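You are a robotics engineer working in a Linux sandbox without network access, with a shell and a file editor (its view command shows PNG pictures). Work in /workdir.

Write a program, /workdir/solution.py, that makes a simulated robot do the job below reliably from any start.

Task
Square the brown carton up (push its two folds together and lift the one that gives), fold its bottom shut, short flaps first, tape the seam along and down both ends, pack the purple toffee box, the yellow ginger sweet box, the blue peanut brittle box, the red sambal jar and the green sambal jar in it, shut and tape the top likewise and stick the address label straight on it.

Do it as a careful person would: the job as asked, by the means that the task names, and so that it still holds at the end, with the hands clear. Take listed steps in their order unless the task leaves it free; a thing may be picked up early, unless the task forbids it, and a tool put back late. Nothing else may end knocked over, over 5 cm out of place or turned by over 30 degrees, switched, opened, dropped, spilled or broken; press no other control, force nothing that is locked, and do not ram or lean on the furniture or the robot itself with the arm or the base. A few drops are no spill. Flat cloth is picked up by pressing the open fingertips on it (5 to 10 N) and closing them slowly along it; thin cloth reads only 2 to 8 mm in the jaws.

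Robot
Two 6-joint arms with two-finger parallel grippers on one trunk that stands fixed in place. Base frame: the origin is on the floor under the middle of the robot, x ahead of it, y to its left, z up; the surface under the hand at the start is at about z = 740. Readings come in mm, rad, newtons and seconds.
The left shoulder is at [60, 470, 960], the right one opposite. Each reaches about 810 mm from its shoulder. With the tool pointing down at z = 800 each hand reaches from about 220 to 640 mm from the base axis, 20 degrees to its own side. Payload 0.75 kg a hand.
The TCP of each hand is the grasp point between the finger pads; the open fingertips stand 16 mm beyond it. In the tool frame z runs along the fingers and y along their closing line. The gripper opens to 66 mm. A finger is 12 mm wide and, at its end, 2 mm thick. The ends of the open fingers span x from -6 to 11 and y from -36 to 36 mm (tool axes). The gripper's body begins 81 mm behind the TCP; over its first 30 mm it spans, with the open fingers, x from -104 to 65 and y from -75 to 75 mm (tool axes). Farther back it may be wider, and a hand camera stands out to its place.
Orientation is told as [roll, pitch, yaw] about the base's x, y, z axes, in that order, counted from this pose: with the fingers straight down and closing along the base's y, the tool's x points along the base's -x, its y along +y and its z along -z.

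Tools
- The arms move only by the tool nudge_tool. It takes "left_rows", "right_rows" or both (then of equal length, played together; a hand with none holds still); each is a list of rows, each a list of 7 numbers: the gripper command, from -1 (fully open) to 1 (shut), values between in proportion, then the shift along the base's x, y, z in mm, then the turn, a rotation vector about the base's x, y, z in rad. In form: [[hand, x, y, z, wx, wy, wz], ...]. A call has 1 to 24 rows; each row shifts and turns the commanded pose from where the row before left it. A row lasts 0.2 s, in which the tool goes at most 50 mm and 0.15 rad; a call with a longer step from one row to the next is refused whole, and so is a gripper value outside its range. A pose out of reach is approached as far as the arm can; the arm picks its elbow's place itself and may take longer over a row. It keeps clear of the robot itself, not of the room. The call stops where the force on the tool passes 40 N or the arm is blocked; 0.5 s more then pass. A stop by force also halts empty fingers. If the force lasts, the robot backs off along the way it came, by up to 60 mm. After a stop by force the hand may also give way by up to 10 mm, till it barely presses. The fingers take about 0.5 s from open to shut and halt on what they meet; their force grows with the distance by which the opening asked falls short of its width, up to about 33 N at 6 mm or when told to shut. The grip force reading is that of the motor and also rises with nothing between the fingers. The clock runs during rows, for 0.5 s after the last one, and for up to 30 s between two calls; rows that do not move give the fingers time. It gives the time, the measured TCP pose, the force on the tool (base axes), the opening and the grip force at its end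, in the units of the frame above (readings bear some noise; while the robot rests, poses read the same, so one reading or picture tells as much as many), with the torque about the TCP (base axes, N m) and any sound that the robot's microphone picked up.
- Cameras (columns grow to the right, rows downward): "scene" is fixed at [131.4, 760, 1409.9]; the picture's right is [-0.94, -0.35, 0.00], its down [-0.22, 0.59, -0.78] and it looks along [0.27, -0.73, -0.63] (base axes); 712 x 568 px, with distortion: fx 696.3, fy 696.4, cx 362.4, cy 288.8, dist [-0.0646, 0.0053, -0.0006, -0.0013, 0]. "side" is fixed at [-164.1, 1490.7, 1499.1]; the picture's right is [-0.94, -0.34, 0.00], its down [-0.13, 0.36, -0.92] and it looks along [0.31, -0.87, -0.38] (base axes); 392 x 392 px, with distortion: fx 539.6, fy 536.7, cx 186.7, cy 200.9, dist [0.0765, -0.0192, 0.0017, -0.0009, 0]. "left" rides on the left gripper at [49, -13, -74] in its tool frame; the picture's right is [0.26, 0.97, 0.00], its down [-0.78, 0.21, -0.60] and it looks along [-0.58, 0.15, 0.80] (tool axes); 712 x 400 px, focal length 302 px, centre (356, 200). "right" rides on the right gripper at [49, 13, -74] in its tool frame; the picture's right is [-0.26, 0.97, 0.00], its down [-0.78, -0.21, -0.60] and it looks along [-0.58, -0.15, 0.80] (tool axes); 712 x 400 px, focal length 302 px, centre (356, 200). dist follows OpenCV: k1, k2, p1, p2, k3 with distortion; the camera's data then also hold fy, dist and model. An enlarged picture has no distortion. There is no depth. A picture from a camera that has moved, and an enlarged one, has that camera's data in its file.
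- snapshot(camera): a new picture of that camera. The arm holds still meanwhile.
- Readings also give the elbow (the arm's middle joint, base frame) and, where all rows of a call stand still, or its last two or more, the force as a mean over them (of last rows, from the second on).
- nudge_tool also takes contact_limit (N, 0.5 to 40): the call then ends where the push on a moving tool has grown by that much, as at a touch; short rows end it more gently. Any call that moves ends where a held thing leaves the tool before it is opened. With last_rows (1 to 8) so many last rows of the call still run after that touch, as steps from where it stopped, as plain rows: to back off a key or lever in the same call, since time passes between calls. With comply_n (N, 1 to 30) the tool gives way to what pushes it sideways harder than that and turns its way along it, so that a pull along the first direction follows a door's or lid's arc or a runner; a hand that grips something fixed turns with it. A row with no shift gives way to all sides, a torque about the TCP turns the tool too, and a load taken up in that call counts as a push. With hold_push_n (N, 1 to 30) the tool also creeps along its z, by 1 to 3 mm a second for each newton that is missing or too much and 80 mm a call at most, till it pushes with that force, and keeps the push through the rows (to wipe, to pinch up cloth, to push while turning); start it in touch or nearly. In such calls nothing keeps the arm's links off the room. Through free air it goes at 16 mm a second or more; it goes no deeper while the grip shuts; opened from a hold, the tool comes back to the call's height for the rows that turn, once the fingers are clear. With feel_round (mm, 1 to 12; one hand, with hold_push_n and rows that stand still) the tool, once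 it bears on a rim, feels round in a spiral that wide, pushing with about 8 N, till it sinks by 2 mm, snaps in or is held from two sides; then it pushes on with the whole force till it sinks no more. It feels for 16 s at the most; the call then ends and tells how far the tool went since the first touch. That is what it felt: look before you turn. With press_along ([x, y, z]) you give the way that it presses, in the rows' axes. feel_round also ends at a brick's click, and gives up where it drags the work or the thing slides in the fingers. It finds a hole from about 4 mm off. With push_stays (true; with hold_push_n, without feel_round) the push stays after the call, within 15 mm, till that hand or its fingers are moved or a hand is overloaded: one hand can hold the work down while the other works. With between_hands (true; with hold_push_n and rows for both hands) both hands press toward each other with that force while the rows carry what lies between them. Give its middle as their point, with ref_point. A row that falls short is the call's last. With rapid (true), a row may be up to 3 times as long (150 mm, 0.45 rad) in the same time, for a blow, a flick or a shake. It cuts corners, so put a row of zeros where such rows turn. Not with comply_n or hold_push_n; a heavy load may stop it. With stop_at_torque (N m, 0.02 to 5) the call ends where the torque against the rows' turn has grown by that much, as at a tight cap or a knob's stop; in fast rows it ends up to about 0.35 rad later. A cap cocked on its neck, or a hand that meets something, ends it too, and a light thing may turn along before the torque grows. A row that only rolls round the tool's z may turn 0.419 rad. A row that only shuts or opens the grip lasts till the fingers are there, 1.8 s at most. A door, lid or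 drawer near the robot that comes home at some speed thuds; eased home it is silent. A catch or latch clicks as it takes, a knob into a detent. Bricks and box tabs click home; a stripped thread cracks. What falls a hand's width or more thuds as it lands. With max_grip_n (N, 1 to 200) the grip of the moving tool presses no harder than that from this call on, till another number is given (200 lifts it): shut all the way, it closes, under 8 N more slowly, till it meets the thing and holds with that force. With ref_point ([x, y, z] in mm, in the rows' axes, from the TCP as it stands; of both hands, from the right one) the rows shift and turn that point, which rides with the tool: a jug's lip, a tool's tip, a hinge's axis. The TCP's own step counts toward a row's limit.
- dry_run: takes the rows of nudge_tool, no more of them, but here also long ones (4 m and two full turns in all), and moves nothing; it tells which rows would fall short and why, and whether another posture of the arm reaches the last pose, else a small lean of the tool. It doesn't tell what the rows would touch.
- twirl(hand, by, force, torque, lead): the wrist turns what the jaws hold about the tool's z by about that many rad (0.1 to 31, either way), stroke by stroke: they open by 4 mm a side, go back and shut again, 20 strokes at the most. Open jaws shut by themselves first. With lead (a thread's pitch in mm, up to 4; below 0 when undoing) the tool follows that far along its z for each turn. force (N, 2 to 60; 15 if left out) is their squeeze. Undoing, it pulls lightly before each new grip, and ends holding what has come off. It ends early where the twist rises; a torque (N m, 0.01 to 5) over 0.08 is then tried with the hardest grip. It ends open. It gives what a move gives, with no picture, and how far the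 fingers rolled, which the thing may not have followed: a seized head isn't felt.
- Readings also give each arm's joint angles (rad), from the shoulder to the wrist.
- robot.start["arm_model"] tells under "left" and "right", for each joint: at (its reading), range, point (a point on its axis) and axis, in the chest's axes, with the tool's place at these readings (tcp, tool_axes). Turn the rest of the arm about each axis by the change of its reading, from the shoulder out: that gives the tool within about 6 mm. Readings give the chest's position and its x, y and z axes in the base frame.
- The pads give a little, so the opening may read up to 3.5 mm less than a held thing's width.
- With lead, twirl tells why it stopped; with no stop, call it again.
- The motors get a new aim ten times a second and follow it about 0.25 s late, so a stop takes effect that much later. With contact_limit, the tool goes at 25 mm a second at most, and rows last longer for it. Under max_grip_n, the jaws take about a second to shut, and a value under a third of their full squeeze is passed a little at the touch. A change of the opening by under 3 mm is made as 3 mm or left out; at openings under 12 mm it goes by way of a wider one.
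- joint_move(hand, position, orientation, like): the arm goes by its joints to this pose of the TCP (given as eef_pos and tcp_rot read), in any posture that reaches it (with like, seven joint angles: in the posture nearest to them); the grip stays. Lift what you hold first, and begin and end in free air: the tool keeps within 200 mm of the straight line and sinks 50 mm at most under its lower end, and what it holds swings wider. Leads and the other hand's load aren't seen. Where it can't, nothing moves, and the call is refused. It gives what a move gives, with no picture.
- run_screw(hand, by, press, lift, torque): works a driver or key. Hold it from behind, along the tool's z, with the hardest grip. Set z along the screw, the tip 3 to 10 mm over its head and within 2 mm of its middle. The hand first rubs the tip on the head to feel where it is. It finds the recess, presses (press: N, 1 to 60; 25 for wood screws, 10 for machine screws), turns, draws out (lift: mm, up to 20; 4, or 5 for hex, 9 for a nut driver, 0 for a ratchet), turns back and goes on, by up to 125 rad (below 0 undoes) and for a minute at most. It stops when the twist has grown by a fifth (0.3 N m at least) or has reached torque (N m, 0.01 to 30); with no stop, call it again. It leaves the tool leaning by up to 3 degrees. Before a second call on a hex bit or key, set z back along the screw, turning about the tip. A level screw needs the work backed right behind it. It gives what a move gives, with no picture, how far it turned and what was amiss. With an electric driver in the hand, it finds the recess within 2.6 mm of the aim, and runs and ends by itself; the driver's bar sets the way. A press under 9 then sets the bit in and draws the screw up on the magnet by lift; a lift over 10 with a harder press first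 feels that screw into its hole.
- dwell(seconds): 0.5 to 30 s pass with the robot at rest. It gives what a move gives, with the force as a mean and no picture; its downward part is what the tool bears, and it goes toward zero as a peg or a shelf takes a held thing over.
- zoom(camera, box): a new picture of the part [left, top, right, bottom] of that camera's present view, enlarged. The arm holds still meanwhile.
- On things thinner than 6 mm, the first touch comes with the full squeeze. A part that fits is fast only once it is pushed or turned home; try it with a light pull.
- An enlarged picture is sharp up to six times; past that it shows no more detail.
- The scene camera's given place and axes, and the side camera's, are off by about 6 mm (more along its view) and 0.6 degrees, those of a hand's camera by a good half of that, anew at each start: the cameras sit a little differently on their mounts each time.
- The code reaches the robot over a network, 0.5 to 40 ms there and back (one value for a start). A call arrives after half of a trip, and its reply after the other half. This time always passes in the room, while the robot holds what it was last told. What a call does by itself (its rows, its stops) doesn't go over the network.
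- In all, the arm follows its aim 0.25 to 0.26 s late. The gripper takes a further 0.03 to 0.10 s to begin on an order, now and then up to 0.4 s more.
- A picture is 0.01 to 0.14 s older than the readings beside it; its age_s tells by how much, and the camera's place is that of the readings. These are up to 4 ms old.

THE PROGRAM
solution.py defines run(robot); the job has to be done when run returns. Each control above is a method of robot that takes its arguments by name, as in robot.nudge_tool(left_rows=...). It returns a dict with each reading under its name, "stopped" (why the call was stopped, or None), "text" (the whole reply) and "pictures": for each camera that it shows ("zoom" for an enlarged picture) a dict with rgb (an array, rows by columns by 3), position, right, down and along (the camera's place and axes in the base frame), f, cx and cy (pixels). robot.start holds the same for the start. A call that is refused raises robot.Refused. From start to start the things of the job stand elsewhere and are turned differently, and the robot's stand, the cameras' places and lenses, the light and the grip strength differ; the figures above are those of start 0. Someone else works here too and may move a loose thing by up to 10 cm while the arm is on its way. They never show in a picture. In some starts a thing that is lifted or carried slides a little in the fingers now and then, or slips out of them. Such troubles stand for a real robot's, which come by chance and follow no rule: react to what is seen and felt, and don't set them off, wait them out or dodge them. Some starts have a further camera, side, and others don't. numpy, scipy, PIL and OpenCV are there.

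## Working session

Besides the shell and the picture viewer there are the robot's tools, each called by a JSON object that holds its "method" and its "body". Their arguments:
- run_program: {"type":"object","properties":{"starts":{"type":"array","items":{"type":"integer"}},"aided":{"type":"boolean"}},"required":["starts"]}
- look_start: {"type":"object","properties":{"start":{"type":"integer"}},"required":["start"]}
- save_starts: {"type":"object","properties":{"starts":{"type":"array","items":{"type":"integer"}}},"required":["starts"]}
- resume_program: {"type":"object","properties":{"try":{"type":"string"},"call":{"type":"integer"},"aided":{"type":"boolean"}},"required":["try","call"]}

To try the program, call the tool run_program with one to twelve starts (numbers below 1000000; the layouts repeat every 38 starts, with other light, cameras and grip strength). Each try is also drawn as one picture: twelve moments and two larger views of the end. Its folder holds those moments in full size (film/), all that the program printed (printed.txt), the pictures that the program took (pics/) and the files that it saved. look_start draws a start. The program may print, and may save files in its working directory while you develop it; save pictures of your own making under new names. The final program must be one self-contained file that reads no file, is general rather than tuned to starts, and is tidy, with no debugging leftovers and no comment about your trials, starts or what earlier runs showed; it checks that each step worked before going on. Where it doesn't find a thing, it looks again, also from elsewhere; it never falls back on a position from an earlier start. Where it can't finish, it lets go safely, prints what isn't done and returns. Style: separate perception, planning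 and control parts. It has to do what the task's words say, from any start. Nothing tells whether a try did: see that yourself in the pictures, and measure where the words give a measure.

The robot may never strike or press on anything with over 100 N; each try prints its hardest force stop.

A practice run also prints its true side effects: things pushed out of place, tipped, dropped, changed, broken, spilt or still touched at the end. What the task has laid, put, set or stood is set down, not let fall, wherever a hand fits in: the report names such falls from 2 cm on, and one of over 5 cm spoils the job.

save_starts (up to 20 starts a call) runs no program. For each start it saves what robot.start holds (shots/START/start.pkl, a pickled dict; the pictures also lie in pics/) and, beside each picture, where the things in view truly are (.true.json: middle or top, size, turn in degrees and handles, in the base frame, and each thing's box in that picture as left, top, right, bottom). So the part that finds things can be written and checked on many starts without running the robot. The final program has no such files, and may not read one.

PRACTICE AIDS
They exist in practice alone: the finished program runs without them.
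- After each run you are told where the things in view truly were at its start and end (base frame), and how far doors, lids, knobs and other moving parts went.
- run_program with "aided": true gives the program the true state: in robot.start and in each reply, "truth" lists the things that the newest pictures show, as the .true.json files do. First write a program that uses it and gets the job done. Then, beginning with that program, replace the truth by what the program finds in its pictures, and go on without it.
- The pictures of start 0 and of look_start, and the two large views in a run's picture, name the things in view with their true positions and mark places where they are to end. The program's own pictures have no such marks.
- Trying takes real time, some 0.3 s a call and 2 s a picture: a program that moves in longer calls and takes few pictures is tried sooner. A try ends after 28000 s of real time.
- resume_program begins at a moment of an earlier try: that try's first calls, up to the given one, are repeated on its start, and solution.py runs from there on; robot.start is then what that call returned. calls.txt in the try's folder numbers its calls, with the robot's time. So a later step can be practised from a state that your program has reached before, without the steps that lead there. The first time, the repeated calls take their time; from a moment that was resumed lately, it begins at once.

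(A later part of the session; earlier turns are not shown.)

```bash
cd /workdir; cat src/20_perception.py src/22_models.py
```

```text
# ======================================================================================================
# Perception
# ======================================================================================================

COLOURS = ("dark", "other", "cloth", "card", "white", "purple", "yellow", "blue", "red", "green", "orange")
DARK, OTHER, CLOTH, CARD, WHITE, PURPLE, YELLOW, BLUE, RED, GREEN, ORANGE = range(len(COLOURS))


def hues(rgb):
    """Hue in degrees, strength and value up to 255."""
    hue, strength, value = cv2.split(cv2.cvtColor(cv2.GaussianBlur(rgb.astype(np.float32), (0, 0), 0.7), cv2.COLOR_RGB2HSV))
    return hue, strength * 255, value


def white_balance(views):
    """The gains for red, green and blue that give brown card its usual colour."""
    card = []
    for view in views:
        hue, strength, value = hues(view.rgb)
        card.append(view.rgb[(hue > 22) & (hue < 52) & (strength > 70) & (strength < 165) & (value > 80) & (value < 245)])
    card = np.vstack(card).astype(float) + 0.5
    if len(card) < 3000:
        return np.ones(3)
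    return np.clip(vec(1.26, 1, 0.635) / np.median(card / card[:, 1:2], axis=0), 0.85, 1.18)


def sort_colours(rgb):
    """The colour class of each pixel. DARK is the robot or deep shade, CLOTH the table's top."""
    hue, strength, value = hues(rgb)
    bluish = (hue > 180) & (hue < 240) & (strength > 30)
    lit = bluish & (value > 110)
    usual_hue, usual = (np.median(hue[lit]), np.median(strength[lit])) if lit.sum() > 20000 else (206, 100)
    classes = [(DARK, (value < 42) | (value < 120) & (strength * value < 22 * 255)),
               (BLUE, bluish & (hue > usual_hue + 3) & (strength > usual + 15)
                & (5 * (hue - usual_hue) + strength - usual > 75)),
               (CLOTH, bluish),
               (WHITE, (strength < 42) & (value > 140)),
               (PURPLE, (hue >= 250) & (hue < 320) & (strength > 45)),
               (GREEN, (hue > 85) & (hue < 160) & (strength > 65)),
               (YELLOW, (hue > 42) & (hue < 68) & (strength > 80)),
               (RED, ((hue > 345) | (hue < 9)) & (strength > 120)),
               (ORANGE, (hue > 22) & (hue <= 42) & (strength > 172)),
               (CARD, (hue > 23) & (hue <= 42) & (strength > 72))]
    return np.select([where for _, where in classes], [name for name, _ in classes], OTHER).astype(np.uint8)


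class View:
    """A picture without distortion, and the place of its camera."""

    def __init__(self, picture, source, arm=None, gains=1.0):
        self.source, self.q = source, None if arm is None else arm.q.copy()
        self.rgb = np.ascontiguousarray(picture["rgb"], np.uint8)
        self.focal = vec(picture["f"], picture.get("fy") or picture["f"])
        self.centre = vec(picture["cx"], picture["cy"]) - 0.5
        if picture.get("dist") is not None:
            lens = np.array([[self.focal[0], 0, self.centre[0]], [0, self.focal[1], self.centre[1]], [0, 0, 1]])
            self.rgb = cv2.undistort(self.rgb, lens, np.asarray(picture["dist"], float))
        axes = np.column_stack([picture["right"], picture["down"], picture["along"]])
        self.told = np.asarray(picture["position"], float), Rotation.from_matrix(axes).as_matrix()
        self.place, self.axes = self.told
        self.colours = sort_colours(self.rgb * gains)

    def corrected(self, errors, arm=None):
        """The camera's pose, given its errors: shift and turn on its mount, then the zeros of the arm's joints."""
        place, axes = self.told
        if arm is not None:
            read, true = arm.read_pose(self.q), arm.read_pose(self.q + errors[6:])
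            change = true[1] @ read[1].T
            place, axes = true[0] + change @ (place - read[0]), change @ axes
        return place + axes @ errors[:3], axes @ rot(errors[3:6])

    def project(self, points):
        """Pixels and depths of points."""
        local = (points - self.place) @ self.axes
        return self.centre + self.focal * local[..., :2] / np.maximum(local[..., 2:], 1.0), local[..., 2]

    def colours_at(self, points):
        """The colour class that is seen toward each point; DARK outside the picture."""
        pixels, depth = self.project(points)
        size = np.array(self.colours.shape[::-1])
        inside = (depth > 30) & ((pixels >= 0) & (pixels <= size - 1)).all(axis=-1)
        pixels = np.clip(np.round(pixels), 0, size - 1).astype(int)
        return np.where(inside, self.colours[pixels[..., 1], pixels[..., 0]], DARK)

    def outline(self, parts):
        """The part of the picture around convex solids (an array of their corners), and their mask in it."""
        local = (parts - self.place) @ self.axes
        if local[..., 2].min() < 15:
            local = [cut_at_depth(part, 15) for part in local if part[:, 2].max() > 15]
        pixels = [self.centre + self.focal * part[:, :2] / part[:, 2:] for part in local]
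        every = np.vstack(pixels + [np.full((0, 2), 0.0)])
        low = np.maximum(every.min(axis=0, initial=1e4), 0).astype(int)
        high = np.minimum(every.max(axis=0, initial=-1) + 2, self.colours.shape[::-1]).astype(int)
        mask = np.zeros(np.maximum(high - low, 0)[::-1], np.uint8)
        if mask.size:
            for part in pixels:
                cv2.fillConvexPoly(mask, cv2.convexHull(((part - low) * 8).astype(np.int32)), 1, cv2.LINE_8, 3)
        return np.s_[low[1]:low[1] + mask.shape[0], low[0]:low[0] + mask.shape[1]], mask

    def sights(self, pixels):
        """Unit directions, in the camera's own axes, of pixels."""
        rays = np.c_[(pixels - self.centre) / self.focal, np.ones(len(pixels))]
        return rays / np.linalg.norm(rays, axis=1)[:, None]


def cut_at_depth(corners, depth):
    """Corners of what is left of a convex solid beyond a depth."""
    far, near = corners[corners[:, 2] > depth][:, None], corners[corners[:, 2] <= depth][None]
    cuts = far + (near - far) * (depth - far[..., 2:]) / (near[..., 2:] - far[..., 2:])
    return np.vstack([far[:, 0], cuts.reshape(-1, 3)])


def find_features(view):
    """Pixels and descriptors of spots that can be told again, and whether each has the table's blue."""
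    dark = cv2.morphologyEx((view.colours == DARK).astype(np.uint8), cv2.MORPH_OPEN, np.ones((9, 9), np.uint8))
    bright = 1 - cv2.dilate(dark, np.ones((13, 13), np.uint8))
    spots, words = cv2.SIFT_create(1500, contrastThreshold=0.012).detectAndCompute(
        cv2.cvtColor(view.rgb, cv2.COLOR_RGB2GRAY), bright)
    if len(spots) < 2:
        return np.zeros((2, 2)), np.zeros((2, 128), np.float32), np.zeros(2, bool)
    pixels = np.array([s.pt for s in spots]) - 0.25
    blue = cv2.erode((view.colours == CLOTH).astype(np.uint8), np.ones((11, 11), np.uint8))
    return pixels, np.sqrt(words / words.sum(axis=1, keepdims=True)), blue[tuple(pixels[:, ::-1].astype(int).T)] > 0


class Calibration:
    """The zeros of the joints and the errors of the camera mounts, from spots that several pictures share."""

    SPREAD = {"left": np.r_[[3] * 3, [0.4 * DEG] * 3, [2 * DEG] * 6], "right": np.r_[[3] * 3, [0.4 * DEG] * 3, [2 * DEG] * 6],
              "scene": np.r_[[7] * 3, [0.6 * DEG] * 3]}

    def __init__(self, views, arms):
        self.views, self.arms = views, arms
        self._match()
        x = np.zeros(sum(map(len, self.SPREAD.values())))
        for scale in (20, 10, 5, 2.5, 1.5, 1):
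            use = np.abs(self._misfit(x, slice(None))).max(axis=1) < 4 * scale
            for _ in range(3):
                misfit = self._misfit(x, use)
                slopes = np.column_stack([(self._misfit(x + d, use) - misfit).ravel() / 1e-3 for d in 1e-3 * np.eye(len(x))])
                weight = np.repeat(1 / (scale ** 2 + (misfit ** 2).sum(axis=1)), 2)
                x -= np.linalg.solve(slopes.T @ (slopes * weight[:, None]) + np.eye(len(x)),
                                     slopes.T @ (weight * misfit.ravel()) + x)
        self.errors = self._split(x)
        self.agree = np.abs(self._misfit(x, slice(None))).max(axis=1) < 1.5
        self.points = self._triangulate(x)

    def _match(self):
        features = [find_features(view) for view in self.views]
        pairs, sights, on_table = [], [], []
        for i, j in itertools.combinations(range(len(self.views)), 2):
            if self.views[i].source == self.views[j].source == "scene":
                continue
            likeness = features[i][1] @ features[j][1].T
            rows, partner = np.arange(len(likeness)), likeness.argmax(axis=1)
            mutual, best = likeness.argmax(axis=0)[partner] == rows, likeness[rows, partner]
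            likeness[rows, partner] = 0
            good = mutual & (1 - best < 0.64 * (1 - likeness.max(axis=1)))
            pairs += [(i, j)] * int(good.sum())
            sights.append(np.stack([self.views[i].sights(features[i][0][good]),
                                    self.views[j].sights(features[j][0][partner[good]])], axis=1))
            on_table.append(features[i][2][good] & features[j][2][partner[good]])
        self.pairs, self.sights, self.on_table = np.array(pairs), np.vstack(sights), np.concatenate(on_table)

    def _split(self, x):
        parts = np.split(x, np.cumsum([len(s) for s in self.SPREAD.values()])[:-1])
        return {name: part * spread for (name, spread), part in zip(self.SPREAD.items(), parts)}

    def _rays(self, x, use):
        errors = self._split(x)
        poses = [view.corrected(errors[view.source], self.arms.get(view.source)) for view in self.views]
        places, axes = (np.array(part)[self.pairs[use]] for part in zip(*poses))
        return places, np.einsum("nkij,nkj->nki", axes, self.sights[use])

    def _misfit(self, x, use):
        """In about pixels: how far two rays pass each other, or how far apart they meet the table."""
        places, rays = self._rays(x, use)
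        normals = np.cross((places[:, 1] - places[:, 0])[:, None], rays)
        passing = 300 * (normals[:, 0] * rays[:, 1]).sum(axis=1) / np.sqrt((normals ** 2).sum(axis=(1, 2)) + 1e-9)
        down = np.maximum(-rays[..., 2], 0.1)
        length = (places[..., 2] - TABLE) / down
        met = (places + rays * length[..., None])[..., :2]
        apart = 300 * (met[:, 1] - met[:, 0]) / np.linalg.norm(length / np.sqrt(down), axis=1)[:, None]
        return np.where(self.on_table[use, None], apart, np.c_[passing, 0 * passing])

    def _triangulate(self, x):
        places, rays = self._rays(x, self.agree & ~self.on_table)
        across = np.cross(rays[:, 0], rays[:, 1])
        sine = np.linalg.norm(across, axis=1)
        length = (np.cross(places[:, 1] - places[:, 0], rays[:, 1]) * across).sum(axis=1) / (sine ** 2 + 1e-9)
        return (places[:, 0] + rays[:, 0] * length[:, None])[(sine > 0.15) & (length > 120)]


def liking(**weights):
    """How much each colour class speaks for a thing. What isn't named speaks against it, but for DARK."""
    return np.array([{"dark": 0, **weights}.get(name, -1) for name in COLOURS], np.float32)


class Evidence:
    """Pictures, weighed for one kind of thing."""

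    def __init__(self, views, weights):
        self.views, self.weights = views, weights
        self.maps = [weights[view.colours] for view in views]

    def score(self, parts):
        total = 0.0
        for view, weights in zip(self.views, self.maps):
            window, mask = view.outline(parts)
            if mask.size:
                total += cv2.mean(weights[window], mask)[0] * cv2.countNonZero(mask)
        return total

    def support(self, parts):
        """How many pixels within the outlines speak for the thing, and their share of those that tell anything."""
        seen = np.concatenate([weights[window][mask > 0] for weights, (window, mask)
                               in zip(self.maps, (view.outline(parts) for view in self.views))] + [[]])
        pro, contra = seen[seen > 0].sum(), -seen[seen < 0].sum()
        return pro, pro / (pro + contra + 1)


def best_values(score, start, steps, stiffness=0.0, rounds=2):
    """The values near `start` that score best; `stiffness` holds them near it."""
    start, steps = np.asarray(start, float), np.asarray(steps, float)
    x = np.zeros(len(start))
    for size in 0.5 ** np.arange(rounds):
        simplex = x + size * np.vstack([np.zeros(len(x)), np.eye(len(x))])
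        x = minimize(lambda v: np.sum(stiffness * v ** 2) - score(start + v * steps), x, method="Nelder-Mead",
                     options=dict(initial_simplex=simplex, xatol=0.04, fatol=np.inf, maxfev=60 * len(x),
                                  adaptive=len(x) > 4)).x
    return start + x * steps


def slab(centre, size):
    return np.tile(box_corners(size) + centre, (3, 1))


def drum(centre, diameter, height):
    ring = np.array([heading(a) for a in np.arange(12) * np.pi / 6]) * diameter * 0.512
    return np.vstack([ring - Z * height / 2, ring + Z * height / 2]) + centre


class Thing:
    """A rigid thing on the table. Each of its layers is a list of convex solids with the colours to be seen there."""

    def __init__(self, name, size, layers, period=np.pi, middle=0.0):
        self.name, self.size, self.period, self.middle = name, vec(*size), period, middle
        self.layers = [(np.array(solids), weights) for solids, weights in layers]
        self.place, self.yaw, self.level = None, 0.0, TABLE

    @property
    def round(self):
        return self.period == 0

    def block(self):
        return Block(self.place + Z * self.size[2] / 2, self.size, self.yaw)

    def _parts(self, solids, values):
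        return solids @ rot_z(0.0 if self.round else values[2]).T + at_height(values, self.level)

    def _guesses(self, views, region):
        (x0, y0), (x1, y1) = region
        grid = np.stack(np.meshgrid(np.arange(x0, x1, 5.0), np.arange(y0, y1, 5.0), [self.level + self.size[2] - 2]), -1)[:, :, 0]
        votes = np.array([self.layers[0][1][view.colours_at(grid)] for view in views])
        votes = np.where(votes > 0, 3 * votes ** 2, votes).sum(axis=0) / ((votes != 0).sum(axis=0) + 1)
        votes = cv2.GaussianBlur(np.maximum(votes, 0).astype(np.float32), (0, 0), self.size[:2].min() / 12)
        for _ in range(5):
            peak = grid[np.unravel_index(votes.argmax(), votes.shape)]
            votes[np.linalg.norm(grid - peak, axis=2) < self.size[:2].min() * 0.45] = 0
            yaws = [0.0] if self.round else np.arange(0, self.period, 15 * DEG)
            yield [vec(*(peak - heading(yaw) * self.middle)[:2], yaw) for yaw in yaws]

    def locate(self, views, region=None):
        """Looks for the thing within a region (least and greatest x and y) or near its place; tells whether it is there."""
        region = region or (self.place[:2] - 135, self.place[:2] + 135)
        layers = [(Evidence(views, weights), solids) for solids, weights in self.layers]

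        def score(values):
            return sum(evidence.score(self._parts(solids, values)) for evidence, solids in layers)

        count = 2 if self.round else 3
        guesses = sorted((max(group, key=score) for group in self._guesses(views, region)), key=score)[-3:]
        best = max((best_values(score, guess[:count], (10, 10, 0.15)[:count]) for guess in guesses), key=score)
        pixels, share = self.found = layers[0][0].support(self._parts(layers[0][1], best))
        if pixels < 150 or share < 0.55:
            return False
        self.place, self.yaw = at_height(best, self.level), 0.0 if self.round else wrap(best[2], self.period)
        return True


def make_goods():
    others = dict(purple=-0.5, yellow=-0.5, blue=-0.5, red=-0.3, green=-0.3)
    goods = []
    for name, size in (("purple toffee box", (105, 48, 32)), ("yellow ginger sweet box", (85, 50, 30)),
                       ("blue peanut brittle box", (95, 45, 35))):
        colour = name.split()[0]
        body = [slab(Z * size[2] / 2, size)], liking(**{**others, colour: 1}, white=0, other=0, card=-0.5, cloth=-0.6,
                                                      orange=0.7 if colour == "yellow" else -1)
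        print_on_top = [slab(Z * size[2], vec(*size) * (0.9, 0.58, 0))], liking(white=0.5, other=0.2, card=0)
        goods.append(Thing(name, size, [body, print_on_top]))
    for colour in ("red", "green"):
        lid = [drum(Z * 52, 51, 16)], liking(**{**others, colour: 1}, white=-0.5, other=-0.5)
        goods.append(Thing(colour + " sambal jar", (51, 51, 60), [lid], period=0))
    return goods


def make_gun():
    body = [slab((-88, -17, 29), (132, 25, 24)), drum(vec(35, 9, 29), 109, 48)], liking(red=1, orange=1, card=0.5, other=0)
    red = [slab((-88, -17, 29), (132, 25, 24)), drum(vec(35, 9, 54), 74, 1)], liking(red=1, other=0)
    return Thing("tape gun", (307, 125, 58), [body, red], 2 * np.pi, 35.0)


def make_label():
    sheet = [slab(Z * 75, (76, 114, 0))], liking(white=1, other=0, red=0, dark=-0.1)
    inner, outer = ([slab(Z * 75, (76 + rim, 114 + rim, 0))] for rim in (6, 50))
    white = 1.0 * (np.arange(len(COLOURS)) == WHITE)
    return Thing("address label", (76, 114, 75), [sheet, (inner, white), (outer, -white)])


def make_blank():
    """The carton as it lies flat; its x runs from the left fold to the right one."""
    return Thing("flat carton", (410, 271, 12), [([slab(Z * 6, (412, 270, 9))], liking(card=1, orange=0.3, red=0))])


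def find_table(views):
    """The least and greatest x and y of the table's top."""
    xs, ys = np.arange(60, 1000, 5.0), np.arange(-1000, 1000, 5.0)
    grid = np.stack(np.meshgrid(xs, ys, [TABLE], indexing="ij"), -1)[:, :, 0]
    seen = np.array([view.colours_at(grid) for view in views])
    top = cv2.morphologyEx(((seen == CLOTH).sum(axis=0) > 0.5 * (seen != DARK).sum(axis=0)).astype(np.uint8),
                           cv2.MORPH_OPEN, np.ones((3, 3), np.uint8))
    rows, columns = np.nonzero(top.sum(axis=1) > 20)[0], np.nonzero(top.sum(axis=0) > 20)[0]
    if not len(rows) or not len(columns):
        raise Trouble("the table was not seen")
    return vec(xs[rows[0]], ys[columns[0]]), vec(xs[rows[-1]], ys[columns[-1]])




class Workplace:
    """What is known of the table and the things on it."""

    def __init__(self):
        self.goods, self.gun, self.label, self.blank = make_goods(), make_gun(), make_label(), make_blank()
        self.low = self.high = self.clutter = self.carton = None

    @property
    def things(self):
        return self.goods + [self.gun, self.label] + [self.blank] * (self.carton is None)

    def find(self, views, things):
        """Looks all over the table; returns the things that were not found."""
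        return [thing for thing in things if not thing.locate(views, (self.low, self.high))]

    def note_clutter(self, points):
        """Keeps those points above the table that belong to no known thing."""
        points = points[(points[:, 2] > TABLE + 15) & (points[:, :2] > self.low).all(axis=1) & (points[:, :2] < self.high).all(axis=1)]
        points = points[np.min([thing.block().distance(points) for thing in self.things], axis=0) > 25]
        if len(points) > 4:
            points = points[cKDTree(points).query(points, 4)[0][:, 3] < 45]
            self.clutter = Cloud(np.vstack([points, points * (1, 1, 0.5) + Z * TABLE / 2])) if len(points) else None

    def feeder(self):
        """The label with the feeder that holds it out toward the robot."""
        return Block(self.label.place + self.behind_label() * 14 + Z * 38, (120, 142, 76), self.label.yaw)

    def behind_label(self):
        along = heading(self.label.yaw + np.pi / 2)
        return along * np.sign(along[0])

    def obstacles(self, *but):
        things = [thing.block() for thing in self.things if thing not in but and thing is not self.label]
        others = [self.feeder() if self.label not in but else None, self.clutter, self.carton if self.carton not in but else None]
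        return [TABLE_BLOCK] + STAND + things + [other for other in others if other is not None]
```

```bash
cd /workdir; cat src/30_planning.py src/32_hands.py
```

```text
# ======================================================================================================
# Planning
# ======================================================================================================

class Block:
    """An upright box that the arms keep clear of."""

    def __init__(self, centre, size, yaw=0.0):
        self.centre, self.half, self.axes = np.asarray(centre, float), np.asarray(size, float) / 2, rot_z(yaw)

    def distance(self, points):
        beyond = np.abs((points - self.centre) @ self.axes) - self.half
        return np.linalg.norm(np.maximum(beyond, 0), axis=1) + np.minimum(beyond.max(axis=1), 0)


class Cloud:
    """Points seen on something that the arms keep clear of."""

    def __init__(self, points):
        self.tree = cKDTree(points)

    def distance(self, points):
        return self.tree.query(points)[0] - 15


TABLE_BLOCK = Block((600, 0, TABLE - 200), (1000, 3000, 400))
STAND = [Block((0, 0, 700), (260, 1200, 280)), Block((-160, 0, 1100), (200, 240, 700))]


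def hand_balls(gap):
    """Balls (x, y, z, radius in the tool frame) that cover a hand whose fingers are `gap` apart."""
    finger = [(2.5, 2, 11, 6), (2.5, 5, -2, 10), (2.5, 9, -20, 13), (2.5, 14, -40, 17), (2.5, 19, -64, 21)]
    body = [(0, 56, -96, 22), (0, -56, -96, 22), (0, 22, -98, 25), (0, -22, -98, 25), (30, 0, -100, 22),
            (55, 9, -85, 17), (55, -9, -85, 17), (-50, 0, -118, 26), (-86, 0, -117, 28), (0, 0, -140, 42),
            (0, 0, -190, 46)]
    return np.array([(x, s * (y + gap / 2), z, r) for x, y, z, r in finger for s in (1, -1)] + body, float)


def hand_clearance(pose, gap, obstacles):
    balls = hand_balls(gap)
    points = pose[0] + balls[:, :3] @ pose[1].T
    return min(float((o.distance(points) - balls[:, 3]).min()) for o in obstacles)


def arm_balls(arm, q):
    """Centres and radii of balls that cover an arm and its load."""
    p, tool, elbow, wrist, _ = arm.chain(q + arm.zero)
    hand = np.vstack([hand_balls(arm.width), arm.load])
    links = [wrist + (elbow - wrist) * t for t in (0.2, 0.4, 0.6, 0.8, 1)] + [(elbow + arm.shoulder) / 2]
    return np.vstack([p + hand[:, :3] @ tool.T, links]), np.r_[hand[:, 3], 42, 42, 44, 46, 55, 50]


def arm_clearance(arm, q, obstacles, other=None):
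    """How far the arm stays from the obstacles, and from the balls of the other arm."""
    points, radii = arm_balls(arm, q)
    least = min(float((o.distance(points) - radii).min()) for o in obstacles)
    if other is not None:
        apart = np.linalg.norm(points[:, None] - other[0][None], axis=2) - radii[:, None] - other[1][None]
        least = min(least, float(apart.min()) - 10)
    return least


def joint_distance(a, b):
    return float(np.abs((a - b) * (1, 1, 0.8, 0.4, 0.5, 0.25)).max())


def plan_route(arm, goal, obstacles, other, wanted=35.0):
    """Joint waypoints that take the arm to `goal` through free air."""
    rng = np.random.default_rng(0)
    ends = [arm_clearance(arm, q, obstacles, other) for q in (arm.q, goal)]

    def free(a, b):
        for t in np.linspace(0, 1, int(joint_distance(a, b) / 0.05) + 2):
            q = a + (b - a) * t
            allowed = min(wanted, *(c - 4 + 60 * joint_distance(q, e) for c, e in zip(ends, (arm.q, goal))))
            if arm_clearance(arm, q, obstacles, other) < allowed:
                return False
        return True

    def raised(q, by):
        return arm.nearest(q, shifted(arm.pose(q), by))

    if free(arm.q, goal):
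        return [goal]
    for height in (60, 130, 200, 280):
        first, last = raised(arm.q, Z * height), raised(goal, Z * height)
        for way in ([first, goal], [last, goal], [first, last, goal]):
            if all(free(a, b) for a, b in zip([arm.q] + way, way)):
                return way
    for attempt in range(150):
        first, last = (raised(q, rng.normal(0, 50, 3) + Z * 90) for q in (arm.q, goal))
        middle = np.clip((first + last) / 2 + rng.normal(0, 0.2 + attempt / 250, 6), JOINT_LOW, JOINT_HIGH)
        way = [first, middle, last, goal]
        if all(free(a, b) for a, b in zip([arm.q] + way, way)):
            return way
    raise Trouble("no free way for an arm")


def posture_for(arm, poses, tolerance=0.12):
    """Joint angles at the first of the poses from which the arm can pass through them all, and their cost."""
    best = (None, np.inf)
    reach = poses[0][0] - poses[0][1][:, 2] * WRIST - arm.shoulder
    within = shifted(poses[0], -unit(reach) * max(0.0, norm(reach) - 590))
    for seed in arm.solutions(within):
        q, first, cost = np.clip(seed, JOINT_LOW, JOINT_HIGH), None, 0.3 * (seed[4] < 0)
        worst = 0.0
        for pose in poses:
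            q = arm.nearest(q, pose)
            first = q if first is None else first
            got = arm.pose(q)
            miss = max(norm(rotvec(got[1] @ pose[1].T)), norm(got[0] + got[1] @ TIP - pose[0] - pose[1] @ TIP) / 30)
            worst = max(worst, np.inf if miss > tolerance else 5 * miss + max(0, 0.25 - joint_margin(q))
                        + 2 * max(0, 0.3 - abs(q[4])))
        if cost + worst < best[1]:
            best = (first, cost + worst)
    return best


def best_way(arm, ways, obstacles=(), gap=66.0, wanted=12.0, tolerance=0.12):
    """Of several (cost, poses, anything), the one that suits the arm best: its poses, the rest and its first angles."""
    rated = []
    for cost, poses, extra in ways:
        clear = min(hand_clearance(pose, gap, obstacles) for pose in poses) if obstacles else wanted
        if clear > -6:
            rated.append((cost + max(0.0, wanted - clear) / 8, poses, extra))
    best = (np.inf, None)
    for cost, poses, extra in sorted(rated, key=lambda way: way[0]):
        if cost >= best[0]:
            break
        q, strain = posture_for(arm, poses, tolerance)
        if q is not None:
            total = cost + strain + 0.1 * joint_distance(q, arm.q) + 0.2 * max(0.0, abs(q[3]) - 1.2)
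            if total < best[0] and arm_clearance(arm, q, STAND) > 5:
                best = (total, (poses, extra, q))
    if best[1] is None:
        raise Trouble("no way for the hand to get there")
    return best[1]


def leaning(yaw, lean):
    """Tool axes with x toward the yaw, and the fingers leaning from straight down toward it."""
    return frame(mix(-Z, heading(yaw), lean), x=heading(yaw))


def grasp_ways(thing, leans):
    """Ways down onto a piece of goods, as (cost, [above, at], lean)."""
    grip = thing.place + Z * (44 if thing.round else 24)
    for yaw in np.arange(0, 2 * np.pi, np.pi / 8) if thing.round else (thing.yaw, thing.yaw + np.pi):
        for lean, cost in leans:
            at = grip, leaning(yaw, lean)
            yield cost, [(at_height(grip, thing.level + 108), at[1]), at], lean


def in_the_way(thing, zones):
    outline = np.array([(x, y, 0) for x in (-0.5, 0, 0.5) for y in (-0.5, 0, 0.5)]) * thing.size * (0.85 if thing.round else 1)
    return min(zone.distance(thing.place + outline @ rot_z(thing.yaw).T).min() for zone in zones)


def parking_places(thing, place, shoulder, zones):
    """Free places (cost, point, yaw) for a piece of goods outside the zones, the best first."""
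    others = [other.block() for other in place.goods if other is not thing] + [place.clutter] * (place.clutter is not None)
    places = []
    for x, y in itertools.product(np.arange(place.low[0], 640, 15), np.arange(250, place.high[1], 15)):
        point = vec(x, y, TABLE)
        radius = norm(flat(point - shoulder))
        for yaw in (0, np.pi / 2) if 230 < radius < 560 else ():
            body, jaws = (point + Z * 20 + np.array([(a, b, 0) for a in (-1, 0, 1) for b in (-1, 0, 1)]) * half @ rot_z(yaw).T
                          for half in (thing.size / 2, vec(15, 52, 0)))
            room = min((body[:, :2] - place.low).min() - 12, (place.high - body[:, :2]).min() - 12,
                       *(zone.distance(body).min() for zone in zones),
                       *(other.distance(np.vstack([body, jaws])).min() - 8 for other in others))
            if room > 0:
                crowding = sum(max(0, 32 - other.distance(body).min()) for other in others)
                places.append((max(0, 12 - room) / 12 + crowding / 12 + max(0, radius - 480) / 100
                               + norm(point - thing.place) / 600 - min(room, 40) / 400, point, yaw))
    return sorted(places, key=lambda entry: entry[0])


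class FoldHands:
    """Poses of the two hands at the folds of the flat carton; u runs from the left fold to the right one.

    The right hand leans so that its outer fingertip is `bite` lower than the inner one, which lies on the carton.
    """

    GAP = 30

    def __init__(self, left, right, blank, bite):
        self.left, self.right = left, right
        self.u = heading(BLANK_YAW + wrap(blank.yaw - BLANK_YAW, np.pi))
        self.v, self.steep = cross(Z, self.u), np.arccos(bite / self.GAP) / DEG
        left.point = vec(2.5, -2 * np.sign(self.stop(Z)[1][:, 1] @ self.u), 16)
        right.point = vec(2.5, self.GAP / 2 * np.sign(self.lifter(Z)[1][:, 1] @ self.u), 16)

    def stop(self, point, slope=52):
        return placed(point, frame(mix(self.u, -Z, slope * DEG), x=-self.v), self.left.point)

    def lifter(self, point, slope=None, lean=0):
        axes = frame(mix(-self.u, -Z, (slope or self.steep) * DEG), x=-self.v)
        return placed(point, rot(self.u * lean * DEG) @ axes, self.right.point)

    def on_arc(self, hinge, degrees, more=0):
        return self.lifter(hinge + mix(self.u, Z, degrees * DEG) * (2 * HALF_WIDTH + more),
                           np.interp(degrees, (45, 90), (72, 83)), np.interp(degrees, (90, 135), (0, -18)))


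class FlapHand:
    """Poses in which a fingertip lies on the outer face of one of the carton's upper flaps.

    `stances` tells, for some angles of the flap, how far the hand leans outward and along the hinge. With a gap,
    the flap begins between the fingers; without, the shut fingers push with their edge.
    """

    def __init__(self, arm, carton, k, gap, offset, stances, flip=1):
        self.arm, self.carton, self.k, self.gap, self.offset, self.flip = arm, carton, k, gap, offset, flip
        self.stances, self.degrees = np.transpose(stances), carton.upper[k] / DEG - 12

    def pose(self, degrees, radius=66.0, lean=None):
        hinge, onward, normal = self.carton.flap(self.k, degrees * DEG)
        _, outward, along = self.carton.side(self.k)
        usual, slant = (np.interp(degrees, self.stances[0], row) for row in self.stances[1:])
        down = -Z - outward * np.tan((usual if lean is None else lean) * DEG) - along * np.tan(slant * DEG)
        spot = hinge + onward * radius + normal * BOARD + along * self.offset
        if self.gap:
            return placed(spot, frame(down, y=outward * self.flip), vec(2.5, self.flip * self.gap / 2, 16))
        return placed(spot, frame(down, x=-outward), vec(np.interp(degrees, (50, 100), (10, -5)), 0, 16))

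    def resistance(self, degrees):
        """The force that the hand has to exert."""
        stiffness = 0.055 if self.k in SHORT else 0.085
        return -self.carton.flap(self.k, degrees * DEG)[2] * stiffness * max(degrees, 0)
```

```bash
cd /workdir; cat src/40_control.py src/50_job.py
```

```text
# ======================================================================================================
# Control
# ======================================================================================================

STIFFNESS = vec(62, 215, 190, 27, 60, 8) * 1000
FRICTION = vec(0.24, 0.28, 0.38, 0.2, 0.1, 0.22) * DEG
OVERTRAVEL = vec(0.04, 0.04, 0.13, 0.04, 0.04, 0.04)


class Arm(Kinematics):
    """An arm with its readings and with what it has been told. `point` is the spot of the tool that is steered."""

    def __init__(self, side):
        super().__init__(side)
        self.side, self.point = side, TIP
        self.q = self.sent = self.goal = self.last = None
        self.bias, self.sense = np.zeros(6), np.zeros(6)
        self.depth = self.effort = 0.0
        self.grip = -1.0
        self.width = self.squeeze = 0.0
        self.force = np.zeros(3)
        self.load = np.zeros((0, 4))

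    def read(self, reply):
        self.q = np.delete(np.array(reply[self.side + "_joint angles"], float), 2)
        self.width, self.squeeze = reply[self.side + "_grip_width"], reply[self.side + "_finger_force"]
        self.force = np.array(reply[self.side + "_contact_force"], float)

    def forget_aim(self):
        self.sent, self.goal, self.last = self.q.copy(), self.q.copy(), self.q.copy()
        self.bias, self.depth, self.effort = np.zeros(6), 0.0, 0.0

    def open_to(self, gap):
        self.grip = float(np.clip(1 - gap / 33, -1, 1))

    @property
    def now(self):
        return self.pose(self.q)

    @property
    def aim(self):
        return self.pose(self.goal)

    @property
    def where(self):
        p, axes = self.now
        return p + axes @ self.point

    @property
    def miss(self):
        """From where the steered point is to where it should be."""
        p, axes = self.aim
        return p + axes @ self.point - self.where

    def command(self, q, force=np.zeros(3)):
        """The angles to ask for so that the soft joints come to q, against their friction and a force to exert."""
        p, tool, elbow, wrist, axes = self.chain(q)
        self.sense = np.clip(self.sense + (q + self.bias - self.last) / (0.35 * DEG), -1, 1)
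        self.last = q + self.bias
        sag = vec(-0.08, 0.8 - norm(flat((p + wrist) / 2 - self.shoulder)) / 250, -0.4, 0.2, 0, -0.15) * DEG
        torques = [cross(axis, p + tool @ self.point - pivot) @ force
                   for axis, pivot in zip(axes, (self.shoulder, self.shoulder, elbow, wrist, wrist, wrist))]
        asked = self.last + sag + self.sense * FRICTION + torques / STIFFNESS
        return np.clip(asked, JOINT_LOW - OVERTRAVEL, JOINT_HIGH + 0.04)

    def correct(self, push=None):
        """Learns from the last move. Along a push the aim follows the tool, and the force is corrected instead."""
        goal, miss = self.goal, self.miss
        if push is not None:
            along, newtons = push
            self.depth = float(np.clip(-miss @ along, -40, 40))
            self.effort = float(np.clip(self.effort + 0.4 * (newtons + self.force @ along), -8, 5))
            aside = miss + along * self.depth
            goal = self.nearest(goal, shifted(self.aim, along * self.depth - aside / max(1, norm(aside) / 3)), self.point)
        elif self.force @ unit(miss + 1e-9) < -22:
            return
        self.bias = np.clip(self.bias + 0.7 * (goal - self.q), -0.1, 0.1)


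class Rig:
    """Both arms. The joints are soft, so every call ends with a correction for the next one."""

    def __init__(self, robot):
        self.robot = robot
        self.left, self.right = self.arms = [Arm(side) for side in SIDES]
        self.heard = ""
        self.take(robot.start)
        for arm in self.arms:
            arm.forget_aim()
        for side in SIDES:
            self.take(robot.joint_move(hand=side, position=list(robot.start[side + "_eef_pos"]),
                                       orientation=list(robot.start[side + "_tcp_rot"])))

    def other(self, arm):
        return self.right if arm is self.left else self.left

    def take(self, reply):
        for arm in self.arms:
            arm.read(reply)
        self.heard += "".join(line for line in reply["text"].split("\n") if line.startswith("heard"))

    def wait(self, seconds):
        self.take(self.robot.dwell(seconds=seconds))

    def play(self, ways, pace, **options):
        """Takes the arms through their joint waypoints together, at `pace` mm a row at most."""
        steps = {arm: [arm.sent] for arm in ways}
        for goals in zip(*ways.values()):
            count = max(self._row_count(arm, steps[arm][-1], q, pace) for arm, q in zip(ways, goals))
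            for arm, q in zip(ways, goals):
                steps[arm] += list(np.linspace(steps[arm][-1], q, count + 1)[1:])
        for first in range(0, len(next(iter(steps.values()))) - 1, 24):
            rows = {}
            for arm in ways:
                poses = [arm.read_pose(q) for q in steps[arm][first:first + 25]]
                rows[arm.side + "_rows"] = [[arm.grip, *map(float, b[0] - a[0]), *map(float, rotvec(b[1] @ a[1].T))]
                                            for a, b in zip(poses, poses[1:])]
                arm.sent = steps[arm][first:first + 25][-1]
            reply = self.robot.nudge_tool(**rows, **options)
            self.take(reply)
            if reply["stopped"]:
                for arm in ways:
                    arm.forget_aim()
                raise Trouble("an arm was stopped: " + str(reply["stopped"]))

    @staticmethod
    def _row_count(arm, a, b, pace):
        poses = [arm.read_pose(q) for q in np.linspace(a, b, 9)]
        need = max(max(norm(n[0] - p[0]) / pace, norm(rotvec(n[1] @ p[1].T)) / min(0.14, pace / 200))
                   for p, n in zip(poses, poses[1:]))
        return max(1, int(np.ceil(8 * need)), int(np.ceil(np.abs(a - b).max() / 0.2)))

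    def swing(self, ways, pace=46):
        """Moves through free air by joint waypoints."""
        for arm, way in ways.items():
            arm.bias, arm.depth, arm.effort, arm.goal = arm.bias * (0, 0.4, 0.4, 0, 0, 0), 0.0, 0.0, way[-1]
        self.play({arm: [arm.command(q) for q in way] for arm, way in ways.items()}, pace)
        for arm in ways:
            arm.correct()

    def follow(self, paths, pace=25, push=None, brace=None):
        """Moves the tools through poses.

        `push` maps an arm to a direction and the force to keep along it, `brace` to a force that it will have to exert.
        """
        push, brace, ways = push or {}, brace or {}, {arm: [] for arm in paths}
        for arm, poses in paths.items():
            along, newtons = push.get(arm, (np.zeros(3), 0.0))
            if arm not in push:
                arm.depth = arm.effort = 0.0
            for pose in poses:
                arm.goal = arm.nearest(arm.goal, pose, arm.point)
                deeper = arm.nearest(arm.goal, shifted(pose, along * arm.depth), arm.point)
                ways[arm].append(arm.command(deeper, along * (newtons + arm.effort) + brace.get(arm, 0)))
        self.play(ways, pace)
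        for arm in paths:
            arm.correct(push.get(arm))

    def line(self, goals, pace=25, push=None, brace=None):
        """Moves the tools straight to their poses."""
        count = max(max(norm(pose[0] - arm.aim[0]) / 40, norm(rotvec(pose[1] @ arm.aim[1].T)) / 0.25)
                    for arm, pose in goals.items())
        shares = np.linspace(0, 1, int(count) + 2)[1:]
        self.follow({arm: [blend(arm.aim, pose, t) for t in shares] for arm, pose in goals.items()}, pace, push, brace)

    def settle(self, *arms, within=2.0, tries=4):
        """Corrects until the tools are where they should be."""
        for _ in range(tries):
            off = [arm for arm in arms if norm(arm.miss) > within or np.abs(arm.goal - arm.q).max() > within / 60]
            if not off:
                return
            self.follow({arm: [arm.aim] for arm in off})

    def press(self, push, tries=4):
        """Pushes the tools on from where they should be until they bear on something."""
        for _ in range(tries):
            before = {arm: arm.depth for arm in push}
            self.follow({arm: [arm.aim] for arm in push}, push=push)
            if all(abs(arm.depth - before[arm]) < 1.5 for arm in push):
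                return

    @staticmethod
    def ease(*arms):
        """Ends the arms' pushes: their aims stay where the pushes have taken the tools."""
        for arm in arms:
            arm.goal = arm.nearest(arm.goal, shifted(arm.aim, -arm.miss), arm.point)
            arm.depth = arm.effort = 0.0

    def set_fingers(self, gaps, newtons=200):
        """Opens or shuts fingers while the tools stand still."""
        for arm, gap in gaps.items():
            arm.open_to(gap)
        self.play({arm: [arm.sent] * (2 if newtons == 200 else 5) for arm in gaps}, 25, max_grip_n=newtons)

    def go(self, arm, q, obstacles, wanted=35.0):
        """Takes an arm round the obstacles and the other arm to these joint angles."""
        other = self.other(arm)
        self.swing({arm: plan_route(arm, np.asarray(q, float), obstacles, arm_balls(other, other.q), wanted)})


class Eyes:
    """The cameras, with what is known of their errors."""

    def __init__(self, rig):
        self.rig, self.errors, self.gains = rig, {}, {}

    def look(self, source):
        arm = dict(zip(SIDES, self.rig.arms)).get(source)
        view = View(self.rig.robot.snapshot(camera=source)["pictures"][source], source, arm, self.gains.get(source, 1.0))
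        if self.errors:
            view.place, view.axes = view.corrected(self.errors[source], arm)
        return view

    def look_all(self):
        return [self.look(source) for source in ("scene",) + SIDES]

    def calibrate(self, views):
        """Learns the errors of cameras and joints from the views and corrects these; returns points seen in them."""
        arms = dict(zip(SIDES, self.rig.arms))
        self.gains = {source: white_balance([v for v in views if v.source == source]) for source in ("scene",) + SIDES}
        for view in views:
            view.colours = sort_colours(view.rgb * self.gains[view.source])
        calibration = Calibration(views, arms)
        if calibration.agree.sum() < 200:
            raise Trouble("the pictures have too little in common to calibrate the arms")
        self.errors = calibration.errors
        for view in views:
            view.place, view.axes = view.corrected(self.errors[view.source], arms.get(view.source))
        for side, arm in arms.items():
            arm.zero = self.errors[side][6:]
        return calibration.points


# ======================================================================================================
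# The job
# ======================================================================================================

SURVEY = {
    "left": [(0.43, 0.65, 1.09, 0.42, 1.88, -0.8), (0.24, 0.58, 1.38, 0.85, 1.26, -1.88),
             (0.37, -0.12, 2.52, 1.39, 0.67, -2.5), (0.28, 0.44, 1.28, -0.42, 1.88, -1.8),
             (-0.39, 0.96, 0.56, 0.21, 1.84, -1.31), (-0.2, 0.06, 1.66, -0.09, 1.92, -0.56),
             (0.52, 0.78, 0.75, 0.38, 1.66, 1.66), (0.43, 0.77, 0.84, 0.93, 1.58, 1.64),
             (0.0, -0.9, 2.45, 0.07, 0.91, 2.57), (-0.07, -0.55, 2.46, 0.75, 0.51, 2.19),
             (0.39, -0.23, 2.13, 0.57, 0.56, 2.75), (0.06, 0.39, 1.3, 0.02, 1.09, 2.82)],
    "right": [(0.2, 0.13, 1.73, 0.06, 1.49, 0.39), (0.12, -0.08, 1.97, 0.56, 1.02, 0.96),
              (0.03, -0.85, 2.76, 0.71, 0.55, 2.04), (0.48, 0.68, 1.35, 1.06, 1.67, 1.21),
              (-0.44, 0.03, 1.95, 0.97, 1.19, 0.71), (-1.15, -0.11, 2.55, 0.98, 1.14, 1.01),
              (0.3, 0.31, 1.86, 0.87, 1.42, -0.21), (0.38, 0.65, 0.92, 0.62, 1.62, -0.51),
              (0.37, 0.7, 0.9, 0.41, 1.63, -0.8), (0.27, 0.93, 0.77, 0.59, 1.83, -2.13),
              (0.32, 0.39, 1.35, -0.65, 1.81, -1.86), (-0.46, 0.28, 2.0, 1.13, 0.97, -1.9)]}
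UNSEEN = [Block((760, 55, 800), (300, 480, 200)), Block((800, 55, 900), (260, 480, 240)),
          Block((500, 0, 770), (700, 1500, 100))]
WATCH = {"left": (0.15, -0.25, 1.49, -0.07, 1.25, -1.32), "right": (-0.22, -0.22, 1.68, 0.11, 1.77, -0.85)}
BLANK_PLACE, BLANK_YAW = vec(395, 15, TABLE), -np.pi / 2
WORK_ZONES = [Block((390, 0, TABLE), (400, 560, 400)), Block((395, 280, TABLE), (150, 130, 400))]
WORK_PLACE, WORK_YAW = vec(405, -90, TABLE), -38 * DEG
GOODS_GRIP = 14


class Job:
    def __init__(self, robot):
        self.rig = Rig(robot)
        self.eyes = Eyes(self.rig)
        self.left, self.right = self.rig.arms
        self.place = Workplace()

    def watch(self, *arms):
        """Takes the arms aside, with their cameras on the work."""
        for arm in arms or self.rig.arms:
            if joint_distance(arm.q, vec(*WATCH[arm.side])) > 0.1:
                arm.open_to(66)
                self.rig.go(arm, WATCH[arm.side], self.place.obstacles())

    def survey(self):
        """Looks over the table, calibrates the arms and finds everything."""
        rig, place, views = self.rig, self.place, []
        for arm in rig.arms:
            arm.open_to(66)
            rig.go(arm, SURVEY[arm.side][0], [TABLE_BLOCK] + STAND + UNSEEN)
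        for k in range(len(SURVEY["left"])):
            rig.swing({arm: [vec(*SURVEY[arm.side][k])] for arm in rig.arms})
            rig.wait(0.5)
            views += [self.eyes.look(side) for side in SIDES + ("scene",) * (k % 4 == 2)]
        points = self.eyes.calibrate(views)
        place.low, place.high = find_table(views)
        missing = place.find(views, place.things)
        if missing:
            raise Trouble("not found: " + ", ".join(thing.name for thing in missing))
        place.note_clutter(points)

    def find_again(self, thing, arm):
        """Looks for a thing that is not where it was, from higher up and then all over the table."""
        self.watch(arm)
        views = self.eyes.look_all()
        if thing.locate(views):
            return
        for q in SURVEY[arm.side]:
            if arm_clearance(arm, vec(*q), self.place.obstacles()) > 30:
                self.rig.go(arm, q, self.place.obstacles())
                views.append(self.eyes.look(arm.side))
        thing.level = TABLE
        if self.place.find(views, [thing]):
            raise Trouble("the " + thing.name + " was lost")

    def pick(self, thing, arm, leans):
        """Lifts a piece of goods; returns its pose in the tool's frame as (place, axes)."""
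        rig = self.rig
        for _ in range(5):
            arm.open_to(66)
            around = self.place.obstacles(thing, self.place.blank)[1:]
            (above, at), _, q = best_way(arm, grasp_ways(thing, leans), around)
            rig.go(arm, q, self.place.obstacles(), 20)
            rig.settle(arm, within=4, tries=1)
            before = thing.place
            if not thing.locate([self.eyes.look(arm.side)]):
                self.find_again(thing, arm)
            if norm(thing.place - before) > 15 or norm(arm.aim[0] - above[0]) > 15:
                continue
            at = min((way[1][1] for way in grasp_ways(thing, leans)), key=lambda pose: norm(pose[1] - at[1]))
            rig.line({arm: shifted(at, Z * 45)})
            rig.settle(arm, within=2.5, tries=2)
            rig.line({arm: at}, 15)
            rig.settle(arm, within=3, tries=1)
            rig.set_fingers({arm: 0}, GOODS_GRIP)
            p, axes = arm.now
            held = abs(arm.width - thing.size[1] + 1) < 4.5
            if not held:
                rig.set_fingers({arm: 66})
            rig.line({arm: shifted(at, Z * 84)})
            if held:
                local = axes.T @ (thing.place - p) * (1, 0, 1), axes.T @ rot_z(np.arctan2(-axes[0, 1], axes[1, 1]))
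                spread = np.linspace(-1, 1, 3)[:, None] * (thing.size[0] - thing.size[1]) / 2 * local[1][:, 0]
                arm.load = np.c_[local[0] + local[1][:, 2] * thing.size[2] / 2 + spread, [thing.size[1] * 0.6] * 3]
                return local
        raise Trouble("the " + thing.name + " could not be picked up")

    def carry(self, thing, arm, places, level=TABLE):
        """Picks up a piece of goods and sets it down at the first of the places that suits."""
        rig = self.rig
        origin, axes = self.pick(thing, arm, [(lean * DEG, abs(lean) / 80) for lean in (0, -15, 15, -30, 30, -42, 42)])
        ways = [(cost, [shifted(pose, Z * 84), pose], (point, yaw)) for cost, point, yaw in places[:25] for turn in (0, np.pi)
                for pose in [placed(at_height(point, level), rot_z(yaw + turn) @ axes.T, origin)]]
        (_, at), (point, yaw), q = best_way(arm, ways, self.place.obstacles(thing, self.place.blank)[1:], tolerance=0.02)
        rig.go(arm, q, self.place.obstacles(thing), 12)
        rig.line({arm: shifted(at, Z * 20)})
        rig.line({arm: at}, 10)
        rig.settle(arm, within=3, tries=1)
        rig.set_fingers({arm: 66})
        arm.load = arm.load[:0]
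        thing.place, thing.yaw, thing.level = at_height(point, level), yaw, level
        rig.line({arm: shifted(at, Z * 84)}, 35)

    def clear_room(self):
        """Sets aside the goods that lie where the carton is worked on."""
        place, left = self.place, self.left
        for _ in range(12):
            todo = [thing for thing in place.goods if in_the_way(thing, WORK_ZONES) < -2 or thing.level > TABLE]
            if not todo:
                return
            thing = max(todo, key=lambda t: (t.level, min(in_the_way(t, [o.block()]) for o in place.goods if o is not t) > 25, t.place[1]))
            places = parking_places(thing, place, left.shoulder, WORK_ZONES)
            if norm(flat(thing.place - left.shoulder)) < 700:
                self.watch(self.right)
                self.carry(thing, left, places)
            else:
                self.watch(left)
                shared = vec(place.blank.place[0], 10, TABLE)
                self.carry(thing, self.right, [(0, shared, -np.pi / 4)], TABLE + 13)
        raise Trouble("the goods could not be set aside")

    def place_blank(self):
        """Drags the flat carton, with the fingertips of both hands, to where it can be squared up."""
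        rig, blank = self.rig, self.place.blank
        for _ in range(4):
            self.watch()
            if not blank.locate(self.eyes.look_all()):
                self.find_again(blank, self.right)
            start, yaw = blank.place, BLANK_YAW + wrap(blank.yaw - BLANK_YAW, np.pi)
            if norm(start - BLANK_PLACE) < 20 and abs(yaw - BLANK_YAW) < 5 * DEG:
                return
            track = [(start + (BLANK_PLACE - start) * t, yaw + (BLANK_YAW - yaw) * t ** 2) for t in np.linspace(0, 1, 7)]
            paths = {}
            for arm in rig.arms:
                spots = [centre + heading(angle) * 135 * arm.sign + Z * 12 for centre, angle in track]
                outward = np.arctan2(*(spots[3] - arm.shoulder)[1::-1])
                ways = [(abs(lean - 20) / 60, [placed(p, leaning(outward + np.pi, -lean * DEG), TIP) for p in [spots[0] + Z * 85] + spots], None)
                        for lean in (20, 30, 40, 50)]
                (_, *paths[arm]), _, q = best_way(arm, ways)
                arm.open_to(0)
                rig.go(arm, q, self.place.obstacles(), 20)
            rig.line({arm: shifted(paths[arm][0], Z * 8) for arm in rig.arms})
            push = {arm: (-Z, 9) for arm in rig.arms}
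            rig.follow({arm: paths[arm][:1] for arm in rig.arms})
            rig.press(push)
            for part in (slice(1, 3), slice(3, 5), slice(5, 7), slice(6, 7)):
                rig.follow({arm: paths[arm][part] for arm in rig.arms}, 15, push)
            blank.place, blank.yaw = track[-1]
            rig.line({arm: shifted(arm.aim, Z * 80) for arm in rig.arms})
        raise Trouble("the flat carton could not be put in place")
```

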